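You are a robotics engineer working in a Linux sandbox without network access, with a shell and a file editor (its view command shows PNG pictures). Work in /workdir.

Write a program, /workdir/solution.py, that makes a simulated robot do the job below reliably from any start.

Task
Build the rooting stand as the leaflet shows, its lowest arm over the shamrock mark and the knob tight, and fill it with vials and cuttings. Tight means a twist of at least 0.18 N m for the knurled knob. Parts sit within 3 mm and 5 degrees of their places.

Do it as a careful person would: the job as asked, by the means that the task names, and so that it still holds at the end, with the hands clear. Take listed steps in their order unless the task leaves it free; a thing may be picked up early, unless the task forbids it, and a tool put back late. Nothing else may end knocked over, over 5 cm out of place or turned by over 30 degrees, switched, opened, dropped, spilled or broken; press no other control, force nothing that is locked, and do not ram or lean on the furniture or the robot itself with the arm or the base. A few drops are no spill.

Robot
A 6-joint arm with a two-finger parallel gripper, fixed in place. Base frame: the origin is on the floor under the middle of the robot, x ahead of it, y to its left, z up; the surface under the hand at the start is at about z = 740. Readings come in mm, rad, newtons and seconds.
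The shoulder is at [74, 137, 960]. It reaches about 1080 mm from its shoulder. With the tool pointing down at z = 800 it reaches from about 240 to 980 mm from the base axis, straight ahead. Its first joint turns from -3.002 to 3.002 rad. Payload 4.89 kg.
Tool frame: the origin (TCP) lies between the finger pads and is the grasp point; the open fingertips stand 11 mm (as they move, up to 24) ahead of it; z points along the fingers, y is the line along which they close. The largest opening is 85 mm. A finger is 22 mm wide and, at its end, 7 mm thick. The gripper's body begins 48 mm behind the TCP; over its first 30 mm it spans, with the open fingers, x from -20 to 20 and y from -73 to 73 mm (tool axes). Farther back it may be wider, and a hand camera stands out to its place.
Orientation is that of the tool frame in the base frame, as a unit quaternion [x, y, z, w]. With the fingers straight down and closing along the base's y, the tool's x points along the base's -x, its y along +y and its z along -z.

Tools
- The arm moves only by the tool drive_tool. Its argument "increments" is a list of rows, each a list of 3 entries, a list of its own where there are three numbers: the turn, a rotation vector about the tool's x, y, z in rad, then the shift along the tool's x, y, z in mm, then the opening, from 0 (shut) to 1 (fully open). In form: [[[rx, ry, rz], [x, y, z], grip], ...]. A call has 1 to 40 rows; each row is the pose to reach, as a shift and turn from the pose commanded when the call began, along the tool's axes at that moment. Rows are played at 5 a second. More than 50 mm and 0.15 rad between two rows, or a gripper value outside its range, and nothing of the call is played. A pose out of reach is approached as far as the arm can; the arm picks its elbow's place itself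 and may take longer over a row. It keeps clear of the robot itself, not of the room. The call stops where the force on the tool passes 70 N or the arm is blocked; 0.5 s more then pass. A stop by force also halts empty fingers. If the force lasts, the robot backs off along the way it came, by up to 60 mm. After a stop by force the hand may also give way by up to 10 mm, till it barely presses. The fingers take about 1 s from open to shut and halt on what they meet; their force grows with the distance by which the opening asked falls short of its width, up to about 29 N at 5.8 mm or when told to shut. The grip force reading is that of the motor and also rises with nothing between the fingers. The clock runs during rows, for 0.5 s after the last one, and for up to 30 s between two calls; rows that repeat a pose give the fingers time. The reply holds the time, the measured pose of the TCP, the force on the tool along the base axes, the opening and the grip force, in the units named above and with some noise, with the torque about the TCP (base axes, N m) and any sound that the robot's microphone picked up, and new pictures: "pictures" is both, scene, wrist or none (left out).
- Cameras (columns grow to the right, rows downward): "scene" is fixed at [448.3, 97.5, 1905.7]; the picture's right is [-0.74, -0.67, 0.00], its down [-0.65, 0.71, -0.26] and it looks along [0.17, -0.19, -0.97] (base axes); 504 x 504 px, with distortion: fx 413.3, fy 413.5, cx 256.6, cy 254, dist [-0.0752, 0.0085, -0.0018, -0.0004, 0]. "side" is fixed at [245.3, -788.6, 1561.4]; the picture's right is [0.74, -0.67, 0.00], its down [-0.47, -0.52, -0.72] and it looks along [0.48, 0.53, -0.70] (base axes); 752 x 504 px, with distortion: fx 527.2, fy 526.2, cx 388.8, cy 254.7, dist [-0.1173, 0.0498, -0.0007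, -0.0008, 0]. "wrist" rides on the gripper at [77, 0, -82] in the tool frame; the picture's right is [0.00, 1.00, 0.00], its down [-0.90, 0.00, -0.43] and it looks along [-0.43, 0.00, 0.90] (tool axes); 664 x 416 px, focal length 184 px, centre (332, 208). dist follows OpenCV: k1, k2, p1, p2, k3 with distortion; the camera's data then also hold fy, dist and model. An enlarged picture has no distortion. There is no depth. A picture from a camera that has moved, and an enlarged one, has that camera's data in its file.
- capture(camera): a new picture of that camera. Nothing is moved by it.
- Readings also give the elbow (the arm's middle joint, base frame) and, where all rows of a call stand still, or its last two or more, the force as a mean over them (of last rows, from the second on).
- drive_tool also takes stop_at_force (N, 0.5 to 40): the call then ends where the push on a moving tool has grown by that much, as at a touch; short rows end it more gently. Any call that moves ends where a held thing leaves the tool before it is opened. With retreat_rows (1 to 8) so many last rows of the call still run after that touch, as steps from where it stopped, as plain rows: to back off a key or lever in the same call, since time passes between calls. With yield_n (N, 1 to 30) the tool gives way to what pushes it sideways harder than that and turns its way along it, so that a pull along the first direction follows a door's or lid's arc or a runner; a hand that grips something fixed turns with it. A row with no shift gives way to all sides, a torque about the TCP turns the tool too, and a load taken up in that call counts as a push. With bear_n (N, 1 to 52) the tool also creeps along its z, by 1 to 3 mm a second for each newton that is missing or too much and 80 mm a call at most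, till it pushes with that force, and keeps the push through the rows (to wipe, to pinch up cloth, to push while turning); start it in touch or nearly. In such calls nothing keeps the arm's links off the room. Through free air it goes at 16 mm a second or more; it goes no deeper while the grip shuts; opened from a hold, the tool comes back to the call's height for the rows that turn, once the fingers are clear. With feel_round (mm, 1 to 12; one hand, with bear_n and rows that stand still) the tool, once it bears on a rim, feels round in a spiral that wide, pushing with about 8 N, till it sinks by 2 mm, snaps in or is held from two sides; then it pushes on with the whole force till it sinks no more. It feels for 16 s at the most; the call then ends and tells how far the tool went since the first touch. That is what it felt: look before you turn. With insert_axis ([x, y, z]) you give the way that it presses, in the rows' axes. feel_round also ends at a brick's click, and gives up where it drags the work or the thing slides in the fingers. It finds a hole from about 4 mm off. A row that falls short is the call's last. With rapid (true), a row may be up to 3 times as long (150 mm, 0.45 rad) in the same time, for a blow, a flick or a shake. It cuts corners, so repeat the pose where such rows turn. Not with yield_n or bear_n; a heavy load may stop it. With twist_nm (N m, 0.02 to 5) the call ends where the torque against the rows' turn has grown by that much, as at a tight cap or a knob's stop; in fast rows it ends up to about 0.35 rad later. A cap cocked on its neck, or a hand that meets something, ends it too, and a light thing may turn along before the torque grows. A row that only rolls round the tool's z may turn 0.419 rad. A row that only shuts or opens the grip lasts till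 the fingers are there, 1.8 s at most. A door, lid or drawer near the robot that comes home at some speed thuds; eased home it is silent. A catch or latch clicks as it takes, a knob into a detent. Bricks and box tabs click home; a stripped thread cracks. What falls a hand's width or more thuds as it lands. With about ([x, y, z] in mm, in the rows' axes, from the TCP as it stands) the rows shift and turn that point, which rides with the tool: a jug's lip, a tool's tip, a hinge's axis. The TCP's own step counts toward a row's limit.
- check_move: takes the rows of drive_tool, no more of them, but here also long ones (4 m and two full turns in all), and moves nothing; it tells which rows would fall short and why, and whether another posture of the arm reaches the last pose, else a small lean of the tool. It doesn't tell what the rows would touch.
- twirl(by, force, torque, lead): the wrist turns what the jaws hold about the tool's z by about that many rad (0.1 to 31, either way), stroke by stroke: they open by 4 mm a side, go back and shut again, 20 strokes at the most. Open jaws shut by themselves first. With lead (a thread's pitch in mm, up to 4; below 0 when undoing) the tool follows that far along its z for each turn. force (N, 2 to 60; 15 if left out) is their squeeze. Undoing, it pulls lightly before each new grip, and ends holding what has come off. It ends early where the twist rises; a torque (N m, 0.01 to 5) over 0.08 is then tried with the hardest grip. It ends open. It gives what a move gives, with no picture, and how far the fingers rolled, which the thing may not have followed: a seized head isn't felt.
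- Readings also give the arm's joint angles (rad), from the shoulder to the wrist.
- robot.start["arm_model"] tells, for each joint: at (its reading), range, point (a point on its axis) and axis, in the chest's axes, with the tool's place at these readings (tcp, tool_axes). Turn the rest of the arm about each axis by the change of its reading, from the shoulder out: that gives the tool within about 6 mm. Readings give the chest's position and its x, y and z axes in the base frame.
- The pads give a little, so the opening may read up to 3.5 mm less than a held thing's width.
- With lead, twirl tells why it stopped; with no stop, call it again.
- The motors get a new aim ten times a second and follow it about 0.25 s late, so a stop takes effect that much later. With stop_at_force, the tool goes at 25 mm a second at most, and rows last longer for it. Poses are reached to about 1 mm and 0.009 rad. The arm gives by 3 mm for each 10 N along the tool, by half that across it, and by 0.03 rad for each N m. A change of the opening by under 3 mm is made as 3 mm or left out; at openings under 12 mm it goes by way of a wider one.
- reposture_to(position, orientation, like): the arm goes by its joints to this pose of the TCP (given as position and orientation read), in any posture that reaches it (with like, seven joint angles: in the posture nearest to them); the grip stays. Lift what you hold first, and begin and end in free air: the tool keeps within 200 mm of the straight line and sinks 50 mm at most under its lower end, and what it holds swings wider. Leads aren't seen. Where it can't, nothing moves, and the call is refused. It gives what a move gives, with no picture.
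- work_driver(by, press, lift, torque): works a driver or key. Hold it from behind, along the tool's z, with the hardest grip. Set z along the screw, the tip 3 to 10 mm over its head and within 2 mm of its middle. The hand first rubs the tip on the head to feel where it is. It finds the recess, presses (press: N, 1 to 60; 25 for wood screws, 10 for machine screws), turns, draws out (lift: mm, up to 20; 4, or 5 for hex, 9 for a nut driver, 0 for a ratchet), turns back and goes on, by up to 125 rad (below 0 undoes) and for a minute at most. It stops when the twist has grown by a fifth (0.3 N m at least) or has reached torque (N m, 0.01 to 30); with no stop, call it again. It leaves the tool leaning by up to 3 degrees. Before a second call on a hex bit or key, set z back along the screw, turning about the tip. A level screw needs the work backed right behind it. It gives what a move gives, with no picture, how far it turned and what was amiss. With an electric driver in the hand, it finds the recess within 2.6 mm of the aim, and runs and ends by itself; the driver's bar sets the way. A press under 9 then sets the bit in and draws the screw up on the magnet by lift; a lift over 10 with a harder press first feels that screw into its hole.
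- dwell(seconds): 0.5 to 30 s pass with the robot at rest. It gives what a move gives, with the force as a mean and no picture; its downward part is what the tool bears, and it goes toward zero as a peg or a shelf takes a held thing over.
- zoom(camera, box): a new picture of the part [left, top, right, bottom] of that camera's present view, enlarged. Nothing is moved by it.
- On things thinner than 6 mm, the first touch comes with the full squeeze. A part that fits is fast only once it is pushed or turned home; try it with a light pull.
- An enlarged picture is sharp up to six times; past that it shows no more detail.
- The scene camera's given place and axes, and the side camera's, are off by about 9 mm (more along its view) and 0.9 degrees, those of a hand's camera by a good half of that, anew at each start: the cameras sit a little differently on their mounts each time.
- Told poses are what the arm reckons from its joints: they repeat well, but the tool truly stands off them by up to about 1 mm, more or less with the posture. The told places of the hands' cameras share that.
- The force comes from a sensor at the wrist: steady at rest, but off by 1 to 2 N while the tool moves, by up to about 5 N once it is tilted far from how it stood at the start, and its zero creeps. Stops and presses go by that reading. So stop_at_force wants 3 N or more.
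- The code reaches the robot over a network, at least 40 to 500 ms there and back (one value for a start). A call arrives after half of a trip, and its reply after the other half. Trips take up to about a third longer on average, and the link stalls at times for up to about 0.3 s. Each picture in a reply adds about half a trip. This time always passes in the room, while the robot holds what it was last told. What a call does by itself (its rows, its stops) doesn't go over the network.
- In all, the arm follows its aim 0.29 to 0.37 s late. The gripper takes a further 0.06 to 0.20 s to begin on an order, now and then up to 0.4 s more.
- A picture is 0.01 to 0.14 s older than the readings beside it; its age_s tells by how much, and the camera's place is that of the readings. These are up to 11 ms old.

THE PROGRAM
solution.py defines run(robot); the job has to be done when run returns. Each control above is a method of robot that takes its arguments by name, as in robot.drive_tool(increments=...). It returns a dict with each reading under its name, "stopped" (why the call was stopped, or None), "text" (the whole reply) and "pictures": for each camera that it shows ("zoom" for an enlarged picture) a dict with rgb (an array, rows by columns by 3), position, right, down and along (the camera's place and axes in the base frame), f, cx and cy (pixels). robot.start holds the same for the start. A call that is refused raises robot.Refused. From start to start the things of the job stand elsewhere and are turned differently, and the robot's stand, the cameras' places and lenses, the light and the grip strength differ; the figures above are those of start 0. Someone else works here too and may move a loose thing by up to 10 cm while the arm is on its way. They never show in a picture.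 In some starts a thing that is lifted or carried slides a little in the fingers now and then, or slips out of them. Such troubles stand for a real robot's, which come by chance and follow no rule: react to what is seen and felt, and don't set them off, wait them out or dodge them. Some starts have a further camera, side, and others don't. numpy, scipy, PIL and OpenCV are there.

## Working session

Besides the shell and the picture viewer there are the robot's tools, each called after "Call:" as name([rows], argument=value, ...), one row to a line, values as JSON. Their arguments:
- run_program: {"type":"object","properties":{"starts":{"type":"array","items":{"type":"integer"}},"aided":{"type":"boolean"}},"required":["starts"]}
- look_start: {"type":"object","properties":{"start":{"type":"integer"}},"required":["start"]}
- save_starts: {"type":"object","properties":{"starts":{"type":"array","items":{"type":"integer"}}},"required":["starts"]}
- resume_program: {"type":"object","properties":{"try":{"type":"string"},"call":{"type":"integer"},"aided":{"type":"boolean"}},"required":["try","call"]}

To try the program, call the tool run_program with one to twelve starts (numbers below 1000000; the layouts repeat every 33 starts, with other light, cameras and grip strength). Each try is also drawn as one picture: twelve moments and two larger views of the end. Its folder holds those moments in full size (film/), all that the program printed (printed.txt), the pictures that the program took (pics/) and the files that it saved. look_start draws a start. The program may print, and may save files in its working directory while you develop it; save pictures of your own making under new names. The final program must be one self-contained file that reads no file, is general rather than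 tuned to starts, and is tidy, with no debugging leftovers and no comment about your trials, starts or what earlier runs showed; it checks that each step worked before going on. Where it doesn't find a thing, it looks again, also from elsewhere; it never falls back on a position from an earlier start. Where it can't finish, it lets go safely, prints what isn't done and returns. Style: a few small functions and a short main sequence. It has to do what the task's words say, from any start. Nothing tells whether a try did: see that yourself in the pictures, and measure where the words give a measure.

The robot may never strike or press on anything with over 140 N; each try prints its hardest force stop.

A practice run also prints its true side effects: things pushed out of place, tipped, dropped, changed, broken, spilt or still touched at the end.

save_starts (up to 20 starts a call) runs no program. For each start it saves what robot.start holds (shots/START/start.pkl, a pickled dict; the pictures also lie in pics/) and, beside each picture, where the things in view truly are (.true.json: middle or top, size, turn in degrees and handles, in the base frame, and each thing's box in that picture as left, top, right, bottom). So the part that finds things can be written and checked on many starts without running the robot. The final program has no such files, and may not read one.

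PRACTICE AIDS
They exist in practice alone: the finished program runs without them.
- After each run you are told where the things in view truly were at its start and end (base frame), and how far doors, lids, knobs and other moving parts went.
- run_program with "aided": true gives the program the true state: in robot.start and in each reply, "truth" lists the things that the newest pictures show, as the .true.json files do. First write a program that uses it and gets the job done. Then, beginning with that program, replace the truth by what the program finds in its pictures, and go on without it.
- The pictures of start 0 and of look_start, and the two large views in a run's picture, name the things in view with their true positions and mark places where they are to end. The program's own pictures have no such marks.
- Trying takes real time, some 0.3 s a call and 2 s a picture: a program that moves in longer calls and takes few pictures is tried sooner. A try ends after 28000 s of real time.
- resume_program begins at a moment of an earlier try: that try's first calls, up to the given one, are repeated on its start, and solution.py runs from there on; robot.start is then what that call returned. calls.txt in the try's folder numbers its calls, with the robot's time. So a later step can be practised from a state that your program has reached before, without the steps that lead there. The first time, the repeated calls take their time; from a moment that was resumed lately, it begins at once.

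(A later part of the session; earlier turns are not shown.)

```bash
cd /workdir && cat dev/p3_see.py dev/p4_find.py
```

```text
# ---------------------------------------------------------------- seeing

# Hue, its tolerance and the least saturation, all measured against the table's grey.
COLOURS = {"brass": (-78, 13, 0.30), "post": (-62, 34, 0.13), "wood": (-55, 17, 0.16), "oak": (-57, 15, 0.16),
           "green": (-150, 28, 0.13), "blue": (137, 35, 0.13), "leaf": (-110, 25, 0.20), "stem": (-102, 30, 0.14),
           "purple": (48, 42, 0.12)}
# The least lightness of what has no colour.
WHITES = {"table": -0.8, "paper": 0.05, "marble": 0.2}


def ramp(value, middle, width):
    return np.clip((value - middle) / width + 0.5, 0, 1)


def tint(rgb):
    level = np.log(rgb + np.float32(4))
    return np.stack([level[..., 0] - level[..., 1], level[..., 2] - level[..., 1], level[..., 1]], -1)


class Camera:
    """The hand camera's place on the tool, and how it sees the table's grey."""

    def __init__(self):
        self.mount = shift(76.7, 0, -81.6) @ turn("y", -25.5) @ turn("z", 90)
        self.grey = np.array([0.0, 0.0, 4.8])


class View:
    """A picture with the tool's pose and the fingers' opening at that moment."""

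    def __init__(self, picture, camera, tool, width):
        self.rgb = cv2.GaussianBlur(picture["rgb"], (0, 0), 0.9)
        self.focal, self.centre = picture["f"], np.array([picture["cx"], picture["cy"]])
        self.camera, self.tool, self.gripper = camera, tool, gripper_solids(width)

    @property
    def pose(self):
        return self.tool @ self.camera.mount

    def project(self, points):
        """Pixels and depths of points."""
        local = (points - self.pose[:3, 3]) @ self.pose[:3, :3]
        depth = np.maximum(local[..., 2], 1)
        return self.focal * local[..., :2] / depth[..., None] + self.centre + PIXEL_ORIGIN, depth

    def shows(self, points):
        """Which points lie in the picture and clear of the gripper."""
        pixels, depth = self.project(points)
        shown = (depth > 20) & ((pixels > 4) & (pixels < np.subtract(self.rgb.shape[1::-1], 5))).all(-1)
        for solid in self.gripper:
            corners = self.project(apply(self.tool, solid.corners))[0]
            sides = ConvexHull(corners).equations
            shown[shown] = (pixels[shown] @ sides[:, :2].T + sides[:, 2]).max(-1) > 0
        return shown

    def sample(self, points):
        pixels = self.project(points)[0].astype(np.float32)
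        return cv2.remap(self.rgb, pixels, None, cv2.INTER_LINEAR, borderMode=cv2.BORDER_REPLICATE).astype(np.float32)

    def likeness(self, rgb, colour):
        """From 0 to 1: how well pixels match a named colour."""
        red, blue, light = np.moveaxis(tint(rgb) - self.camera.grey, -1, 0)
        saturation = np.hypot(red, blue)
        if colour in WHITES:
            return ramp(-saturation, -0.17, 0.1) * ramp(light, WHITES[colour], 0.3)
        hue, tolerance, least = COLOURS[colour]
        off = (np.degrees(np.arctan2(blue, red)) - hue + 180) % 360 - 180
        like = ramp(saturation, least, 0.8 * least) * ramp(-abs(off), -tolerance, 0.6 * tolerance)
        return like * (0.5 + 0.5 * ramp(light / 0.2 - off / 6, -0.5, 1.2)) if colour == "oak" else like


PIXEL_ORIGIN = -0.5


def fingertip(width):
    """How far the fingertips stand ahead of the TCP."""
    return np.sqrt(57.15 ** 2 - (width / 2 - 5.1) ** 2) - 32.6


def gripper_solids(width):
    """The two fingers and the palm."""
    tip = fingertip(width)
    return [Solid("", [oblong(13, 5, tip + 2) + [0, side * (width / 2 + 4.2), 0],
                       oblong(15, 10, tip - 45) + [0, side * (width / 2 + 9.2), 0],
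                       oblong(22, 25, -60) + [0, side * (width / 4 + 36), 0]])
            for side in (-1, 1)] + [Solid("", [oblong(22, 45, -46), oblong(30, 45, -80)])]


def contours(shape, eye):
    """Loops that bound a shape seen from eye: each piece's points, outward normals and solid."""
    towards = shape.middle - eye
    across = np.linalg.svd(towards[None])[2][1:]
    pieces = []
    for solid in shape.solids:
        if solid.crisp:
            rays = solid.corners - eye
            flat = rays @ across.T / np.maximum(rays @ towards, 1)[:, None] * 1e5
            hull = cv2.convexHull(flat.astype(np.float32), returnPoints=False)[:, 0]
            pieces.append((solid.corners[np.r_[hull, hull[0]]], solid, None))
    for near, far in shape.holes:
        pieces += [(near, shape.solids[0], far), (far, shape.solids[0], near)]
    for loop, solid, other in pieces:
        points, heading = along(loop, 2.0)
        normals = np.cross(heading, points - eye)
        normals /= np.maximum(norm(normals, axis=1, keepdims=True), 1e-6)
        outward = np.sign(((points - loop.mean(0)) * normals).sum(1, keepdims=True))
        normals *= outward if other is None else -outward
        keep = abs((heading * (points - eye)).sum(1)) < 0.97 * norm(points - eye, axis=1)
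        if solid.colour == "marble":
            keep &= points[:, 2] > 22
        if other is not None:
            through = eye + (points - eye) * (other[0, 2] - eye[2]) / (points[:, 2:] - eye[2])
            keep &= np.array([cv2.pointPolygonTest(other[:, :2].astype(np.float32), p, True) > -0.05
                              for p in through[:, :2]])
        for piece in shape.solids:
            if piece is not solid:
                alike = piece.colour == solid.colour
                keep &= piece.crossing(eye, points, 0.5 if alike else -0.1) > (1e6 if alike else 1)
        yield points[keep], normals[keep], solid


def unhidden(view, points, others):
    """Which points no other thing hides."""
    eye, clear = view.pose[:3, 3], view.shows(points)
    for other in others:
        rays, towards = points[clear] - eye, other.middle - eye
        near = clear.copy()
        near[clear] = (rays @ towards) ** 2 > (towards @ towards - other.shape.radius ** 2) * (rays ** 2).sum(1)
        if near.any():
            local = apply(inv(other.pose), np.vstack([eye, points[near]]))
            clear[near] = np.min([solid.crossing(local[0], local[1:], 0.7) for solid in other.shape.solids], 0) > 1
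    return clear


def find_edges(view, points, normals, colour, reach):
    """How far out along the normals the colour ends, how sure that is, and a pixel's size."""
    pixel = view.project(points)[1] / view.focal
    step = np.maximum(reach / 9, 0.8 * pixel)
    offsets = np.arange(-13, 14) * step[:, None]
    rgb = view.sample(points[:, None] + offsets[..., None] * normals[:, None])
    like = view.likeness(rgb, colour)
    slope = norm(rgb[:, 4:-2] - rgb[:, 2:-4], axis=-1)
    inside, outside = np.maximum(like[:, :-6], like[:, 1:-5]), np.minimum(like[:, 6:], like[:, 5:-1])
    gate = inside * (1 - (0.85 if colour in ("wood", *WHITES) else 1) * outside)
    window = np.exp(-0.5 * (offsets[:, 3:-3] / np.maximum(reach, 2.5 * pixel)[:, None]) ** 2)
    rows, best = np.arange(len(points)), (np.sqrt(slope) * gate * window)[:, 1:-1].argmax(1) + 1
    before, at, after = (slope[rows, best + k] for k in (-1, 0, 1))
    fraction = np.clip(0.5 * (after - before) / np.maximum(2 * at - before - after, 1e-3), -0.7, 0.7)
    return (best - 10 + fraction) * step, ramp(gate[rows, best], 0.25, 0.5) * ramp(at, 5, 6), pixel


def measure(thing, view, others, reach):
    """The thing's expected outline in a view against the picture: points, normals, offsets, sureness, pixel size."""
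    found = [np.zeros((0, 9))]
    if view.project(thing.middle)[1] > 20:
        for points, normals, solid in contours(thing.shape, apply(inv(thing.pose), view.pose[:3, 3])[0]):
            points, normals = apply(thing.pose, points), normals @ thing.pose[:3, :3].T
            seen = unhidden(view, points, others)
            if seen.any():
                edges = find_edges(view, points[seen], normals[seen], solid.colour, reach)
                found.append(np.column_stack([points[seen], normals[seen], *edges]))
    found = np.vstack(found)
    return found[:, :3], found[:, 3:6], *found[:, 6:].T


def leverage(frame, points, normals):
    """How far small shifts and turns about a frame's axes move points along their normals."""
    normals = normals @ frame[:3, :3]
    return np.c_[normals, np.cross(apply(inv(frame), points), normals)]


def solve(rows, offsets, sure, pixel, reach, slack, moved):
    """Robust least squares for the step that explains the offsets, held back by slack."""
    noise, step = 4 * np.hypot(0.5 * pixel, 0.1), np.zeros(len(slack))
    for scale in (0.7, 0.35, 0.2):
        misfit = (offsets - rows @ step) / np.maximum(scale * reach, 0.35 * noise)
        weighted = rows.T * sure / (1 + misfit ** 2) ** 2 / noise ** 2
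        step = np.linalg.solve(weighted @ rows + np.diag(slack ** -2), weighted @ offsets - moved / slack ** 2)
    return step


def agreement(offsets, sure, pixel):
    return (sure * np.exp(-0.5 * (offsets / np.hypot(pixel, 0.5)) ** 2)).sum() / max(len(sure), 25)


def support(thing, view, others):
    """From 0 to 1: how well one view shows a thing where it is thought to be."""
    return agreement(*measure(thing, view, [other for other in others if other is not thing], 1.5)[2:])


def fit(thing, views, slack, others=(), reaches=(8, 4, 2, 1), riders=(), held=False):
    """Moves a thing, and what rides on it, until the outlines match the views; the match is its support.

    slack tells how freely it may shift (mm) and turn (degrees) about its middle, along the base's axes.
    For a held thing these are the tool's axes, and its pose is the one in the last view.
    """
    slack, moved, group = np.r_[slack[:3], np.radians(slack[3:])], np.zeros(6), (thing, *riders)
    for reach in (*reaches, reaches[-1]):
        frame, found = shift(*thing.middle), []
        if held:
            frame[:3, :3] = views[-1].tool[:3, :3]
        for view, part in itertools.product(views, group):
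            carry = view.tool @ inv(views[-1].tool) if held else np.eye(4)
            screens = [other for other in dict.fromkeys((*others, *group)) if other is not part]
            points, normals, *edges = measure(Thing(part.kind, carry @ part.pose), view, screens, reach)
            found.append(np.column_stack([leverage(carry @ frame, points, normals), *edges]))
        found = np.vstack(found)
        step = solve(found[:, :6], *found[:, 6:].T, reach, slack, moved)
        moved += step
        for part in group:
            part.pose = frame @ screw(step) @ inv(frame) @ part.pose
    thing.support = agreement(*found[:, 6:].T)
    return thing


def calibrate(camera, foot, views):
    """Finds the camera's true place on the tool together with the foot's pose."""
    slack, moved = np.r_[[8] * 3, [0.02] * 3, 30, 30, 3, 1e-4, 1e-4, 0.5], np.zeros(12)
    for reach in (16, 12, 8, 5, 3, 2, 1, 1):
        found = []
        for view in views:
            points, normals, *edges = measure(foot, view, (), reach)
            found.append(np.column_stack([-leverage(view.pose, points, normals),
                                          leverage(foot.pose, points, normals), *edges]))
        found = np.vstack(found)
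        step = solve(found[:, :12], *found[:, 12:].T, reach, slack, moved)
        camera.mount, foot.pose, moved = camera.mount @ screw(step[:6]), foot.pose @ screw(step[6:]), moved + step
    foot.support = agreement(*found[:, 12:].T)


# ---------------------------------------------------------------- finding things

# The ways in which each kind can rest on a table, as tilts of its axis.
RESTS = {"foot": (0,), "tall rack": (0,), "low rack": (0,), "arm": (0,), "collar": (0, 180), "washer": (0,), "sleeve": (0, 90),
         "spacer": (0, 90), "knob": (0, 90, 180), "vial": (0, 87)}
ON_TABLE = (15, 15, 0.3, 0.3, 0.3, 15)
CELL = 3.0


def vote(views, points, colour, screens=()):
    """The share of the views that show a colour at the points."""
    total, count = np.zeros((2, *points.shape[:-1]), np.float32)
    for view in views:
        shown = unhidden(view, points, screens)
        if shown.any():
            total[shown] += view.likeness(view.sample(points)[shown], colour)
            count += shown
    return total / np.maximum(count, min(2, len(views)))


class Patch:
    """A square of the table's plane as some views show it."""

    def __init__(self, views, centre, radius, level, screens=()):
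        steps = np.arange(-radius, radius, CELL)
        self.views, self.level, self.screens = views, level, screens
        self.points = np.stack(np.broadcast_arrays(centre[0] + steps, centre[1] + steps[:, None], level), -1)
        self.grey = vote(views, self.points, "table", screens)
        self.table = ndimage.uniform_filter(self.grey, int(150 / CELL)) > 0.2

    def votes(self, colour, height):
        return vote(self.views, self.points + height * UP, colour, self.screens)

    def peaks(self, answers, least):
        """Places on the table where a stack of answers peaks, each with the layer that peaks there."""
        best = answers.max(0) * self.table
        tops = np.argwhere((best == ndimage.maximum_filter(best, int(33 / CELL))) & (best > least))
        return [(self.points[i, j], answers[:, i, j].argmax()) for i, j in tops[np.argsort(-best[tuple(tops.T)])[:10]]]


def stencil(points):
    """A filter that answers to a patch with this outline."""
    half = int(abs(points[:, :2]).max() / CELL) + 4
    patch = np.zeros((2 * half + 1,) * 2, np.uint8)
    cv2.fillConvexPoly(patch, cv2.convexHull(np.round(points[:, :2] / CELL + half).astype(np.int32)), 1)
    border = cv2.dilate(patch, np.ones((5, 5), np.uint8)) - patch
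    return patch / patch.sum() - border / border.sum()


def resting(kind, tilt):
    """The pose of a thing that rests at a tilt with its middle over the origin; leaves give way."""
    shape = SHAPES[kind]
    pose = turn("y", tilt) @ shift(*-shape.middle)
    return shift(z=-min(apply(pose, solid.corners)[:, 2].min() for solid in shape.solids if solid.crisp)) @ pose


def guess_resting(kind, patch):
    """Rough poses for things of a kind that rest on the table."""
    shape = SHAPES[kind]
    for tilt in RESTS[kind]:
        rest = resting(kind, tilt)
        body = apply(rest, shape.solids[0].corners if tilt % 180 == 0 else shape.cloud)
        votes = patch.votes(shape.colour, 0.8 * body[:, 2].max())
        yaws = range(0, 180, 10) if shape.high[0] > 80 or tilt % 180 else [0]
        answers = np.array([cv2.filter2D(votes, -1, stencil(apply(turn("z", yaw), body))) for yaw in yaws])
        for place, k in patch.peaks(answers, 0.3):
            for spin in (0, 180) if kind == "arm" or (tilt % 180 and kind in ("vial", "knob")) else (0,):
                yield Thing(kind, shift(*place) @ turn("z", yaws[k] + spin) @ rest)


def guess_cuttings(kind, patch):
    """Rough poses for cuttings in any position: leaves first, then the cork and stem that go with them."""
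    colour, heights, views = SHAPES[kind].solids[-1].colour, range(12, 110, 16), patch.views
    votes = np.array([patch.votes(colour, height) ** 2 for height in heights])
    answers = ndimage.gaussian_filter(votes, (0, 2, 2)) - ndimage.gaussian_filter(votes, (0, 8, 8))
    yaw, tilt = np.array([(yaw, tilt) for tilt in range(0, 121, 8)
                          for yaw in np.linspace(0, 360, 1 + int(45 * np.sin(np.radians(tilt))), endpoint=False)]).T
    turns = turn("z", yaw) @ turn("y", tilt)
    cork = np.vstack([circle(9, -3)[:-1:6], circle(9, 3)[3::6], np.outer([-12, 0], UP)])
    stem, leaves = np.outer(np.arange(-36, -19, 4), UP), np.outer(np.arange(18, 50, 4), UP)
    for place, k in patch.peaks(answers, 0.12):
        poses = np.vstack([shift(*place + heights[k] * UP) @ turns @ shift(z=-way) for way in (24, 32, 40, 48)])
        poses = poses[poses[:, 2, 3] > patch.level + 8]
        for _ in range(2):
            corks = vote(views, apply(poses, cork), "oak", patch.screens).mean(1)
            scores = (corks ** 2 + 0.4 * vote(views, apply(poses, stem), "stem", patch.screens).mean(1)
                      + 0.4 * vote(views, apply(poses, leaves), colour, patch.screens).mean(1))
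            best = poses[scores.argmax()]
            near = turns[turns[:, :3, 2] @ best[:3, 2] > 0.9]
            poses = np.vstack([shift(*best[:3, 3] + offset) @ near for offset in itertools.product((-4, 0, 4), repeat=3)])
        yield Thing(kind, best @ shift(z=-7))


def landmarks(views):
    """Places of the features that two views have in common."""
    sift, marks, found = cv2.SIFT_create(1500, contrastThreshold=0.02), [], [np.zeros((0, 3))]
    for view in views:
        keys, codes = sift.detectAndCompute(cv2.cvtColor(view.rgb, cv2.COLOR_RGB2GRAY), None)
        if len(keys) > 2:
            rays = np.insert((cv2.KeyPoint_convert(keys) - view.centre - PIXEL_ORIGIN) / view.focal, 2, 1, axis=1)
            marks.append((view.pose[:3, 3], rays @ view.pose[:3, :3].T / norm(rays, axis=1, keepdims=True), codes))
    for (eye, rays, codes), (other_eye, other_rays, other_codes) in itertools.combinations(marks, 2):
        pairs = [(a.queryIdx, a.trainIdx) for a, b in cv2.BFMatcher().knnMatch(codes, other_codes, 2)
                 if a.distance < 0.8 * b.distance]
        first, second = np.array(pairs, int).reshape(-1, 2).T
        across, between = np.cross(rays[first], other_rays[second]), other_eye - eye
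        sine = norm(across, axis=1) + 1e-9
        way = (np.cross(between, other_rays[second]) * across).sum(1) / sine ** 2
        meet = (sine > 0.15) & (abs(across @ between) < 2 * sine) & (way > 100)
        found.append((eye + rays[first] * way[:, None])[meet])
    return np.vstack(found)


def find_leaflet(views, level):
    """The leaning board that carries most of the features above the table, or None."""
    points, best = landmarks(views) - level * UP, np.zeros((0, 3))
    points = points[(points[:, 2] > 30) & (points[:, 2] < 260)]
    for yaw in range(360):
        lean = turn("z", yaw) @ turn("y", -30)
        local = points @ lean[:3, :3]
        for axis, extent in ((0, 8), (1, 390)) if len(local) else ():
            local = local[np.argsort(local[:, axis])]
            ends = np.searchsorted(local[:, axis], local[:, axis] + extent)
            first = (ends - np.arange(len(ends))).argmax()
            local = local[first:ends[first]]
        if len(local) > len(best):
            best, facing = local, yaw
    if len(best) < 20:
        return None
    place = shift(np.median(best[:, 0]) / np.cos(np.radians(30)), np.percentile(best[:, 1], (1, 99)).mean(), level)
    return fit(Thing("leaflet", turn("z", facing) @ place), views, (2, 30, 0.3, 0.3, 0.3, 1), reaches=(30, 20, 10))


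def find_foot(patch, stand=()):
    """The foot's best match on a patch; stand is the foot as last seen, with the parts on it."""
    marks = [("green", [solid.corners.mean(0) for solid in SHAPES["foot"].solids[-3:]])]
    marks += [("oak", apply(inv(stand[0].pose) @ part.pose, np.outer((30, 40, 50), (1, 0, 0)) + 12 * UP))
              for part in stand if part.kind == "arm"]
    feet = []
    for foot in guess_resting("foot", patch):
        poses = foot.pose @ turn("z", np.arange(0, 360, 3))
        scores = sum(vote(patch.views, apply(poses, np.array(points)), colour).mean(1) for colour, points in marks)
        foot.pose = poses[scores.argmax()]
        riders = [Thing(part.kind, foot.pose @ inv(stand[0].pose) @ part.pose) for part in stand[1:]]
        feet.append(fit(foot, patch.views, ON_TABLE, patch.screens, (12, 8, 4, 2, 1), riders))
    return max(feet, key=lambda foot: foot.support, default=None)


def slack_of(kind):
    return ON_TABLE if kind in RESTS else (8, 8, 8, 15, 15, 15)


def clash(thing, other):
    """Whether two things would take up the same room."""
    if norm(thing.middle - other.middle) > thing.shape.radius + other.shape.radius:
        return False
    for first, second in ((thing, other), (other, thing)):
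        corners = first.shape.solids[0].corners
        if (second.depth(apply(first.pose, (corners + corners.mean(0)) / 2)) > 0.5).mean() > 0.15:
            return True
    return False


def detect(kinds, patch, known):
    """The things of these kinds on a patch that are not known yet, the best matches first."""
    guesses = []
    for kind in kinds:
        for thing in (guess_resting if kind in RESTS else guess_cuttings)(kind, patch):
            if not any(clash(thing, other) for other in known):
                guesses.append(fit(thing, patch.views, slack_of(kind), known, reaches=(10, 5, 2, 1)))
    found = []
    for thing in sorted(guesses, key=lambda guess: 0.12 * (guess.pose[2, 2] < -0.9) - guess.support):
        if thing.support > 0.45 and not any(clash(thing, other) for other in (*known, *found)):
            found.append(thing)
    return found
```

```bash
cd /workdir && cat dev/p5_hand.py dev/p6_bench.py
```

```text
# ---------------------------------------------------------------- moving

OPEN = 85.0
SPARE = 14.0    # how much wider than a thing the fingers open


class Setback(Exception):
    """A step went wrong in a way that a fresh look and another try may mend."""


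class Blocked(Setback):
    """The hand did not get where it was sent."""


class Unfinished(Exception):
    """The job cannot be finished."""


def line(start, end, step):
    """Poses on the straight way to end, no more than step mm apart."""
    move = unscrew(inv(start) @ end)
    count = int(max(norm(move[:3]) / step, norm(move[3:]) * 330 / step)) + 1
    return [start @ screw(move * k / count) for k in range(1, count + 1)]


def hand_spheres(opening):
    """The hand as spheres (x, y, z, radius) in the tool frame, with a little to spare except at the pads."""
    tip, half = fingertip(opening), opening / 2
    finger = [(x, half + 3.5, tip - back, 3.5) for x in (-8, 0, 8) for back in (3, 9, 16, 23, 30)]
    finger += [(x, half + out, tip - back, 8) for x in (-7, 7) for out, back in ((8, 30), (9, 40), (17, 44), (24, 52))]
    finger += [(x, half * share + 12, tip * share - 77 + 32 * share, 9) for x in (-12, 12) for share in (0.3, 0.6, 0.85)]
    finger += [(0, 0.6 * half + 38, 0.5 * tip - 58, 16), (0, 58, -70 - half / 3, 16), (0, 36, -82, 22)]
    body = [(0, 0, z, 42) for z in (-105, -130, -155)] + [(0, 0, z, 54) for z in (-190, -228, -262)]
    body += [(80, 0, -90, 25), (52, 0, -106, 22)] + [(-47, y, z, 20) for y in (-8, 8) for z in (-77, -103)]
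    return np.array(finger + [(x, -y, z, r) for x, y, z, r in finger] + body)


FOREARM = np.array([(0, 7, z, 52) for z in range(-360, 1, 30)] + [(0, 55, 0, 56), (0, -15, 0, 56)]
                   + [(0, y, -392, 75) for y in (0, 70, 140)])
WRIST = np.array([(-15, 0, 0, 55), (25, 0, 0, 55), (60, 0, 0, 50), (0, -40, 0, 54)])


class Hand:
    """The robot's controls in terms of tool poses.

    The load is the held thing, posed in the tool frame; lost is a thing that has left the fingers, where it did so.
    """

    def __init__(self, robot):
        self.robot, self.arm, self.camera = robot, Kinematics(robot.start), Camera()
        self.opening, self.load, self.lost = OPEN, None, None
        self.note(robot.start)

    def note(self, reply):
        self.pose = screw(np.r_[reply["position"], Rotation.from_quat(reply["orientation"]).as_rotvec()])
        self.width, self.squeeze, self.force = reply["width"], reply["finger_force"], np.array(reply["force"])
        return reply

    @property
    def held(self):
        """The load in the base frame, as a list of one thing or none."""
        return [Thing(self.load.kind, self.pose @ self.load.pose)] if self.load else []

    @property
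    def span(self):
        return self.width if self.load else self.opening

    def drive(self, moves, **options):
        rows = [[move[3:].tolist(), move[:3].tolist(), self.opening / OPEN] for move in moves]
        try:
            return self.note(self.robot.drive_tool(increments=rows, **options))
        except self.robot.Refused as refusal:
            raise Blocked(f"a move was refused: {refusal}") from None

    def play(self, poses, **options):
        """Drives through poses; returns why it was stopped, or None."""
        for _ in range(20):
            moves = [unscrew(inv(self.pose) @ pose) for pose in poses[:40]]
            moves = moves[:1] + list(itertools.takewhile(lambda move: norm(move[3:]) < 2.5, moves[1:]))
            idle, reply = self.force, self.drive(moves, **options)
            misses = np.array([unscrew(inv(pose) @ self.pose) for pose in poses[:len(moves)]])
            miss, alarm = misses[-1], "left the tool" in str(reply["stopped"])
            trace("  play", len(moves), *options.values(), reply["position"], "miss", miss[:3], np.degrees(miss[3:]), "F", self.force, "T", reply["wrist_torque"], "w", self.width, self.squeeze, "t", reply["clock"], reply["stopped"] or "", reply.get("sound") or "")  # dev
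            if self.load and self.load.kind not in CUTTINGS and self.width < self.opening + 2:
                self.unload()
                raise Setback("it slipped out")
            if self.load and alarm:
                self.measure_load()
                nearest = norm(misses * (1, 1, 1, 330, 330, 330), axis=1).argmin()
                poses = [*line(self.pose, poses[nearest], 30), *poses[nearest + 1:]]
            elif reply["stopped"]:
                return reply["stopped"]
            elif norm(miss[:3]) > 4 or norm(miss[3:]) > 0.03:
                trace("SHORT", reply["text"].split("chest axes")[-1][50:].replace("\n", " | "))  # dev
                if norm(self.force - idle) > 8:
                    self.drive([miss * min(1, 0.3 * norm(self.force - idle) / norm(miss[:3]), 0.1 / norm(miss[3:]))] * 2)
                break
            else:
                poses = poses[len(moves):]
                if not len(poses):
                    return None
        return "fell short"

    def glide(self, path):
        if self.play([*path, path[-1], path[-1]]):
            raise Blocked("the way was blocked")

    def move(self, *poses, step=30):
        """Straight moves through free air."""
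        self.glide([pose for start, end in zip((self.pose, *poses), poses) for pose in line(start, end, step)])

    def feel(self, pose, step, force):
        """A straight move that ends at a touch; returns whether it did."""
        return bool(self.play(line(self.pose, pose, step), stop_at_force=force))

    def unload(self):
        """Gives up the load; the fingers open with the next move."""
        self.lost, self.load, self.opening = self.held[0], None, min(self.opening + 9 + SPARE, OPEN)

    def set_fingers(self, opening):
        self.opening = opening
        for _ in range(3):
            before = self.width
            self.play([self.pose] * 3)
            if abs(self.width - before) < 1:
                break

    def measure_load(self, views=()):
        """Corrects the held thing's pose in the fingers, where it may have slid or swung."""
        views, (start,) = views or [self.shoot(self.pose[:3, 3], 30, True)], self.held

        def refit(pose, slack, reaches):
            return fit(Thing(start.kind, pose), views, slack, reaches=reaches, held=True)

        best = refit(start.pose, (2, 0.3, 2, 0.5, 2, 0.5), (3, 2, 1))
        narrow = best.support  # dev
        if best.support < 0.6:
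            guesses = [refit(shift(z=-drop) @ self.pose @ turn("y", swing) @ self.load.pose, (5, 0.5, 5, 2, 12, 2), (8, 4, 2, 1))
                       for drop, swing in ((0, 0), (7, 0), (0, -15), (0, 15))]
            best = max([best, *guesses], key=lambda guess: guess.support + 0.12 * (guess is best))
        change = unscrew(inv(self.pose) @ best.pose @ inv(self.load.pose))  # dev
        trace("load", narrow, best.support, (inv(self.pose) @ best.pose - self.load.pose)[:3, 3], np.degrees(change[3:]))  # dev
        if best.support > 0.3:
            self.load.pose = inv(self.pose) @ best.pose
        elif self.squeeze < 0.6:
            self.unload()
            raise Setback("the fingers are empty")

    def sees(self, tool, points):
        """The share of some points that the camera would see from a tool pose, past the gripper and its load."""
        view = View(self.robot.start["pictures"]["wrist"], self.camera, tool, self.width)
        return unhidden(view, points, [Thing(thing.kind, tool @ self.load.pose) for thing in self.held]).mean()

    def shoot(self, centre=None, radius=None, fingers=False):
        """A view of a ball of some radius and perhaps of what the fingers hold, or else of all that lies ahead."""
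        box, size = np.array([132.0, 0, 532, 250]), np.array([664, 416])
        if centre is not None:
            corners, focal = [], self.robot.start["pictures"]["wrist"]["f"]
            for middle, reach in [(centre, radius)] + [(apply(self.pose, 14 * UP)[0], 38)] * fingers:
                local = apply(inv(self.pose @ self.camera.mount), middle)[0]
                depth = max(local[2], 1)
                corners += [focal * (local[:2] + side * reach * norm(local) / depth) / depth for side in (-1, 1)]
            half = size / 2 * np.clip((np.ptp(corners, axis=0) / size).max(), 1 / 6, 1)
            middle = np.clip((np.min(corners, 0) + np.max(corners, 0) + size) / 2, half, size - half)
            box = np.r_[middle - half, middle + half]
        picture = self.robot.zoom(camera="wrist", box=box.tolist())["pictures"]["zoom"]
        keep(picture, self)  # dev
        return View(picture, self.camera, self.pose, self.width)


class Room:
    """The free room among some things, above a floor."""

    def __init__(self, arm, things, floor):
        self.arm, self.floor = arm, floor
        self.tree = cKDTree(np.vstack([np.zeros((1, 3))] + [thing.cloud for thing in things]), 32, balanced_tree=False)

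    def gaps(self, tools, opening, load=None):
        """For tool poses: the least gap (negative where blocked or out of reach), and how awkward each is."""
        angles, hand = self.arm.joints(tools), hand_spheres(opening)
        if load is not None:
            points = np.unique((load.cloud / 8).round(), axis=0) * 8
            hand = np.vstack([hand, np.insert(points, 3, 5, axis=1)])
        heights = tools[:, 2, :3] @ hand[:, :3].T + tools[:, 2, 3:] - hand[:, 3] - self.floor
        least, cost = np.where(np.isnan(angles[:, 0]), -99, heights.min(1)), np.zeros(len(tools))
        free = least > -2
        if free.any():
            parts = (FOREARM, WRIST, hand)
            centres = np.hstack([apply(frame, part[:, :3]) for frame, part in zip(self.arm.frames(angles[free]), parts)])
            radii, gaps = np.vstack(parts)[:, 3], centres[..., 2] - self.floor
            for group, reach in ((radii < 10, 32), (radii >= 10, 95)):
                gaps[:, group] = np.minimum(gaps[:, group], self.tree.query(centres[:, group], distance_upper_bound=reach)[0])
            least[free] = (gaps - radii).min(1)
            crowding = np.clip(1 - (gaps - radii) / np.clip(2 * radii, 5, 30), 0, 2) ** 3
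            cost[free] = crowding.sum(1) + 2 * self.arm.strain(angles[free])
        return least, cost

    def cost(self, stages, gap):
        """How awkward tool poses are, summed over stages of (poses, opening); infinite where the gap is too small."""
        total = np.zeros(len(stages[0][0]))
        for tools, opening in stages:
            alive = np.isfinite(total)
            least, cost = self.gaps(tools[alive], opening)
            total[alive] += np.where(least > gap, cost / len(stages), np.inf)
        return total

    def swing(self, start, end, step):
        """Poses on the way that the joints take, no more than step mm apart."""
        ends = self.arm.joints(np.array([start, end]))
        if np.isnan(ends).any():
            return np.array(line(start, end, step))
        poses = self.arm.frames(np.linspace(*ends, 200))[2]
        moves = inv(poses[:-1]) @ poses[1:]
        way = np.maximum(norm(moves[:, :3, 3], axis=1), 330 * Rotation.from_matrix(moves[:, :3, :3]).magnitude())
        way = np.r_[0, np.cumsum(way + 1e-9)]
        shares = np.interp(np.linspace(0, way[-1], int(way[-1] / step) + 2), way, np.linspace(0, 1, 200))[1:]
        return self.arm.frames(ends[0] + np.outer(shares, ends[1] - ends[0]))[2]

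    def route(self, start, end, opening, load, headroom):
        """Way points from start to end that keep well clear, crossing no lower than headroom."""
        def lifted(pose, height):
            rise = max(height - pose[2, 3], 0)
            inward = (self.arm.shoulder - pose[:3, 3]) * (1, 1, 0)
            options = [shift(*rise * UP + share * inward) @ pose for share in (0, 0.05, -0.1, 0.1, -0.2, 0.2, 0.3)]
            return next((option for option in options if not np.isnan(self.arm.joints(option)).any()), pose)

        best, best_gap = None, 0
        wanted = min(25, 0.9 * self.gaps(np.array([start, end]), opening, load)[0].min())
        for height in range(int(headroom), int(headroom) + 400, 50):
            stops = [start, lifted(start, height), lifted(end, height), end]
            path = np.vstack([self.swing(a, b, 10) for a, b in zip(stops, stops[1:])])
            gaps = self.gaps(path, opening, load)[0]
            away = np.minimum(*(norm(path[:, :3, 3] - pose[:3, 3], axis=1) for pose in (start, end)))
            gap = (gaps - np.minimum(25, wanted + 0.1 * away)).min()
            if gap >= 0:
                return stops
            if gaps[away > 15].min(initial=99) > best_gap:
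                best, best_gap = stops, gaps[away > 15].min(initial=99)
        if best is None:
            raise Blocked("there is no free way")
        return best


# ---------------------------------------------------------------- keeping track of the table

RACKS = ("tall rack", "low rack")
PARTS = ("arm", "collar", "washer", "sleeve", "spacer", "knob", "vial")
LEAFLET_TOP = 260


class Bench:
    """What is known of the table: the stand (foot first), the loose things and the leaflet."""

    def __init__(self, hand):
        self.hand, self.level, self.stand, self.loose, self.boards, self.failed = hand, 740.0, [], [], None, []
        scene = hand.robot.start["pictures"]["scene"]
        aim = scene["position"] + np.multiply(scene["along"], (self.level - scene["position"][2]) / scene["along"][2])
        self.facing = np.clip(bearing(aim - hand.arm.shoulder), -62, 62)
        self.centre, self.sways = self.polar(self.facing, 600, 0)[:3, 3], itertools.cycle((0, 9, -9, 20, -20))

    @property
    def things(self):
        return [*self.stand, *self.loose, *(self.boards or ())]

    @property
    def screens(self):
        return self.things + self.hand.held

    def room(self, without=None):
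        floor = self.level + (LEAFLET_TOP if self.boards is None else 0)
        return Room(self.hand.arm, [thing for thing in self.things if thing is not without], floor)

    def neighbours(self, things):
        """The other parts and cuttings that lie close to some things, the nearest first."""
        around = Room(self.hand.arm, things, self.level).tree
        gaps = {other: around.query(other.cloud)[0].min() for other in self.loose if other.kind not in RACKS}
        return [other for other in sorted(gaps, key=gaps.get) if gaps[other] < 50 and other not in things]

    def distrust(self, tools):
        """A cost for tool poses near those that have failed."""
        total = np.zeros(len(tools))
        for pose in self.failed:
            near = norm(tools[:, :3, 3] - pose[:3, 3], axis=1) < 25
            total += 2.0 * near * ramp((tools[:, :3, :3] * pose[:3, :3]).sum((1, 2)), 2.8, 0.3)
        return total

    def polar(self, azimuth, radius, height):
        return shift(*self.hand.arm.shoulder[:2], self.level + height) @ turn("z", azimuth) @ shift(radius)

    def first_free(self, poses, gap=5):
        """The first of some poses at which the hand stands free, or None."""
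        gaps = self.room().gaps(np.array(poses), self.hand.span, self.hand.load)[0]
        return poses[np.argmax(gaps > gap)] if gaps.max() > gap else None

    def travel(self, pose):
        """Goes to a pose; a long way leads over whatever may have been put on the table meanwhile."""
        hand, room = self.hand, self.room()
        hang = max([55] + [hand.pose[2, 3] - thing.cloud[:, 2].min() for thing in hand.held])
        tallest = SHAPES["foot" if len(self.stand) == 1 else "vial"].high[2]
        far = norm(pose[:2, 3] - hand.pose[:2, 3]) > 110
        stops = room.route(hand.pose, pose, hand.span, hand.load, self.level + (tallest + hang + 20) * far)
        hand.glide([pose for start, end in zip(stops, stops[1:]) for pose in room.swing(start, end, 45)])

    def visit(self, poses, *aim):
        """Views from those of the poses that can be reached."""
        views = []
        for pose in poses:
            if self.first_free([pose]) is not None:
                with contextlib.suppress(Blocked):
                    self.travel(pose)
                    views.append(self.hand.shoot(*aim))
        if not views:
            raise Setback("there is no place to look from")
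        return views

    def survey_views(self):
        """Views of the whole table, from other places each time."""
        facing = self.facing + next(self.sways)
        rings = ((480, 180, 0, (-51, -17, 17, 51)), (720, 180, -5, (46, 23, 0, -23, -46)),
                 (800, 20, 10, (-40, -20, 0, 20, 40)))
        return self.visit([self.polar(facing + azimuth, radius, 370) @ pointing(heading, tilt)
                           for radius, heading, tilt, azimuths in rings for azimuth in azimuths])

    def round_views(self, centre, distance, radius, count=6):
        """Views of a centre, with the camera aimed at it from several sides."""
        azimuth, poses = bearing(centre - self.hand.arm.shoulder), []
        for heading, tilts in ((60, (45, 60)), (90, (0, 25)), (135, (-5, -20)), (180, (0, -20)), (270, (0, 25)), (300, (45, 60))):
            lenses = pointing(azimuth + heading, np.array(tilts)) @ self.hand.camera.mount
            lenses[:, :3, 3] = centre - distance * lenses[:, :3, 2]
            poses.append(self.first_free(lenses @ inv(self.hand.camera.mount)))
        poses = [pose for pose in poses if pose is not None]
        return self.visit([poses[k] for k in np.unique(np.arange(count) * len(poses) // count) if poses], centre, radius)

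    def learn_grey(self, views, centre):
        points = centre + np.insert(np.stack(grid(*[np.arange(-250, 250, 8.0)] * 2), -1), 2, 0, axis=1)[None]
        self.hand.camera.grey = np.median(np.vstack([tint(view.sample(points))[view.shows(points)] for view in views]), 0)

    def get_bearings(self):
        """Finds the foot and the camera's true place, then maps everything."""
        hand = self.hand
        hand.set_fingers(OPEN)
        views = self.survey_views()
        self.learn_grey(views, self.centre)
        foot = find_foot(Patch(views, self.centre, 600, self.level))
        if foot is None:
            raise Setback("the foot is not to be seen")
        close = self.round_views(foot.middle, 335, 125)
        self.learn_grey(close, foot.pose[:3, 3])
        foot = find_foot(Patch(close, foot.middle, 220, self.level)) or foot
        for some in (close, close + views):
            calibrate(hand.camera, foot, some)
        fit(foot, close, (3, 3, 1, 0.01, 0.01, 3), reaches=(2, 1))
        trace("calibrated", foot.support, foot.pose[:3, 3], unscrew(inv(Camera().mount) @ hand.camera.mount), "facing", self.facing)  # dev
        if foot.support < 0.65:
            raise Setback("the foot's pictures do not agree")
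        self.level, self.stand = foot.pose[2, 3], [foot]
        self.boards = [board for board in [find_leaflet(views + close, self.level)] if board]
        self.map(views + close, self.centre, 720)

    def map(self, views, centre, radius):
        """Replaces what is known of the loose things within a square."""
        whole = radius > 500
        self.loose = [thing for thing in self.loose if abs(thing.middle - centre)[:2].max() > radius - 50
                      or thing.kind in RACKS and not whole and self.is_there(thing, views)]
        patch = Patch(views, centre, radius, self.level, self.boards)
        for kinds in (RACKS, PARTS, CUTTINGS):
            self.loose += detect(kinds, patch, self.things)
        if whole:
            self.spots = patch.points[::10, ::10][ndimage.minimum_filter(patch.grey, 45)[::10, ::10] > 0.5]
        trace("map", [(thing.kind, thing.middle.round(), round(thing.support, 2)) for thing in self.things if abs(thing.middle - centre)[:2].max() < radius])  # dev

    def is_there(self, thing, views):
        """False if the views show that a thing has gone from its place."""
        sure = np.hstack([measure(thing, view, set(self.screens) - {thing}, 2.5)[3] for view in views])
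        return len(sure) < 30 or sure.mean() > 0.35

    def rescan(self, centre):
        """Looks anew at what lies around a place."""
        centre = np.r_[centre[:2], self.level]
        views = self.round_views(centre, 380, 230, 4)
        if not self.is_there(self.stand[0], views):
            self.find_stand()
        self.map(views, centre, 210)

    def survey(self):
        """Looks anew at the whole table."""
        views = self.survey_views()
        if not self.is_there(self.stand[0], views):
            self.find_stand()
        self.map(views, self.centre, 720)

    def find_stand(self):
        """Finds the stand after it has been moved."""
        views = self.round_views(self.stand[0].middle, 400, 210)
        foot = find_foot(Patch(views, self.stand[0].middle, 260, self.level, self.hand.held), self.stand)
        if foot is None or foot.support < 0.5:
            raise Setback("the stand is not to be seen")
        move = foot.pose @ inv(self.stand[0].pose)
        trace("stand moved", foot.support, foot.pose[:3, 3], unscrew(inv(self.stand[0].pose) @ foot.pose))  # dev
        for part in self.stand:
            part.pose = move @ part.pose

    def check_stand(self, views):
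        """If the views show that the stand has been moved, finds it and calls for a new plan."""
        if not self.is_there(self.stand[0], views):
            self.find_stand()
            raise Setback("the stand has been moved")

    def refit_stand(self, views):
        """Corrects the stand's pose; arms droop until the knob clamps them, so they tell nothing before."""
        foot, before = self.stand[0], self.stand[0].pose
        clamped = any(part.kind == "knob" for part in self.stand)
        firm = [part for part in self.stand[1:] if part.kind not in CUTTINGS and (clamped or part.kind != "arm")]
        fit(foot, views, (3, 3, 0.3, 0.01, 0.01, 0.7), self.screens, (6, 3, 2, 1), firm)
        for part in set(self.stand[1:]) - set(firm):
            part.pose = foot.pose @ inv(before) @ part.pose
        trace("stand", foot.support, unscrew(inv(before) @ foot.pose)[:3], np.degrees(unscrew(inv(before) @ foot.pose)[5]))  # dev
```

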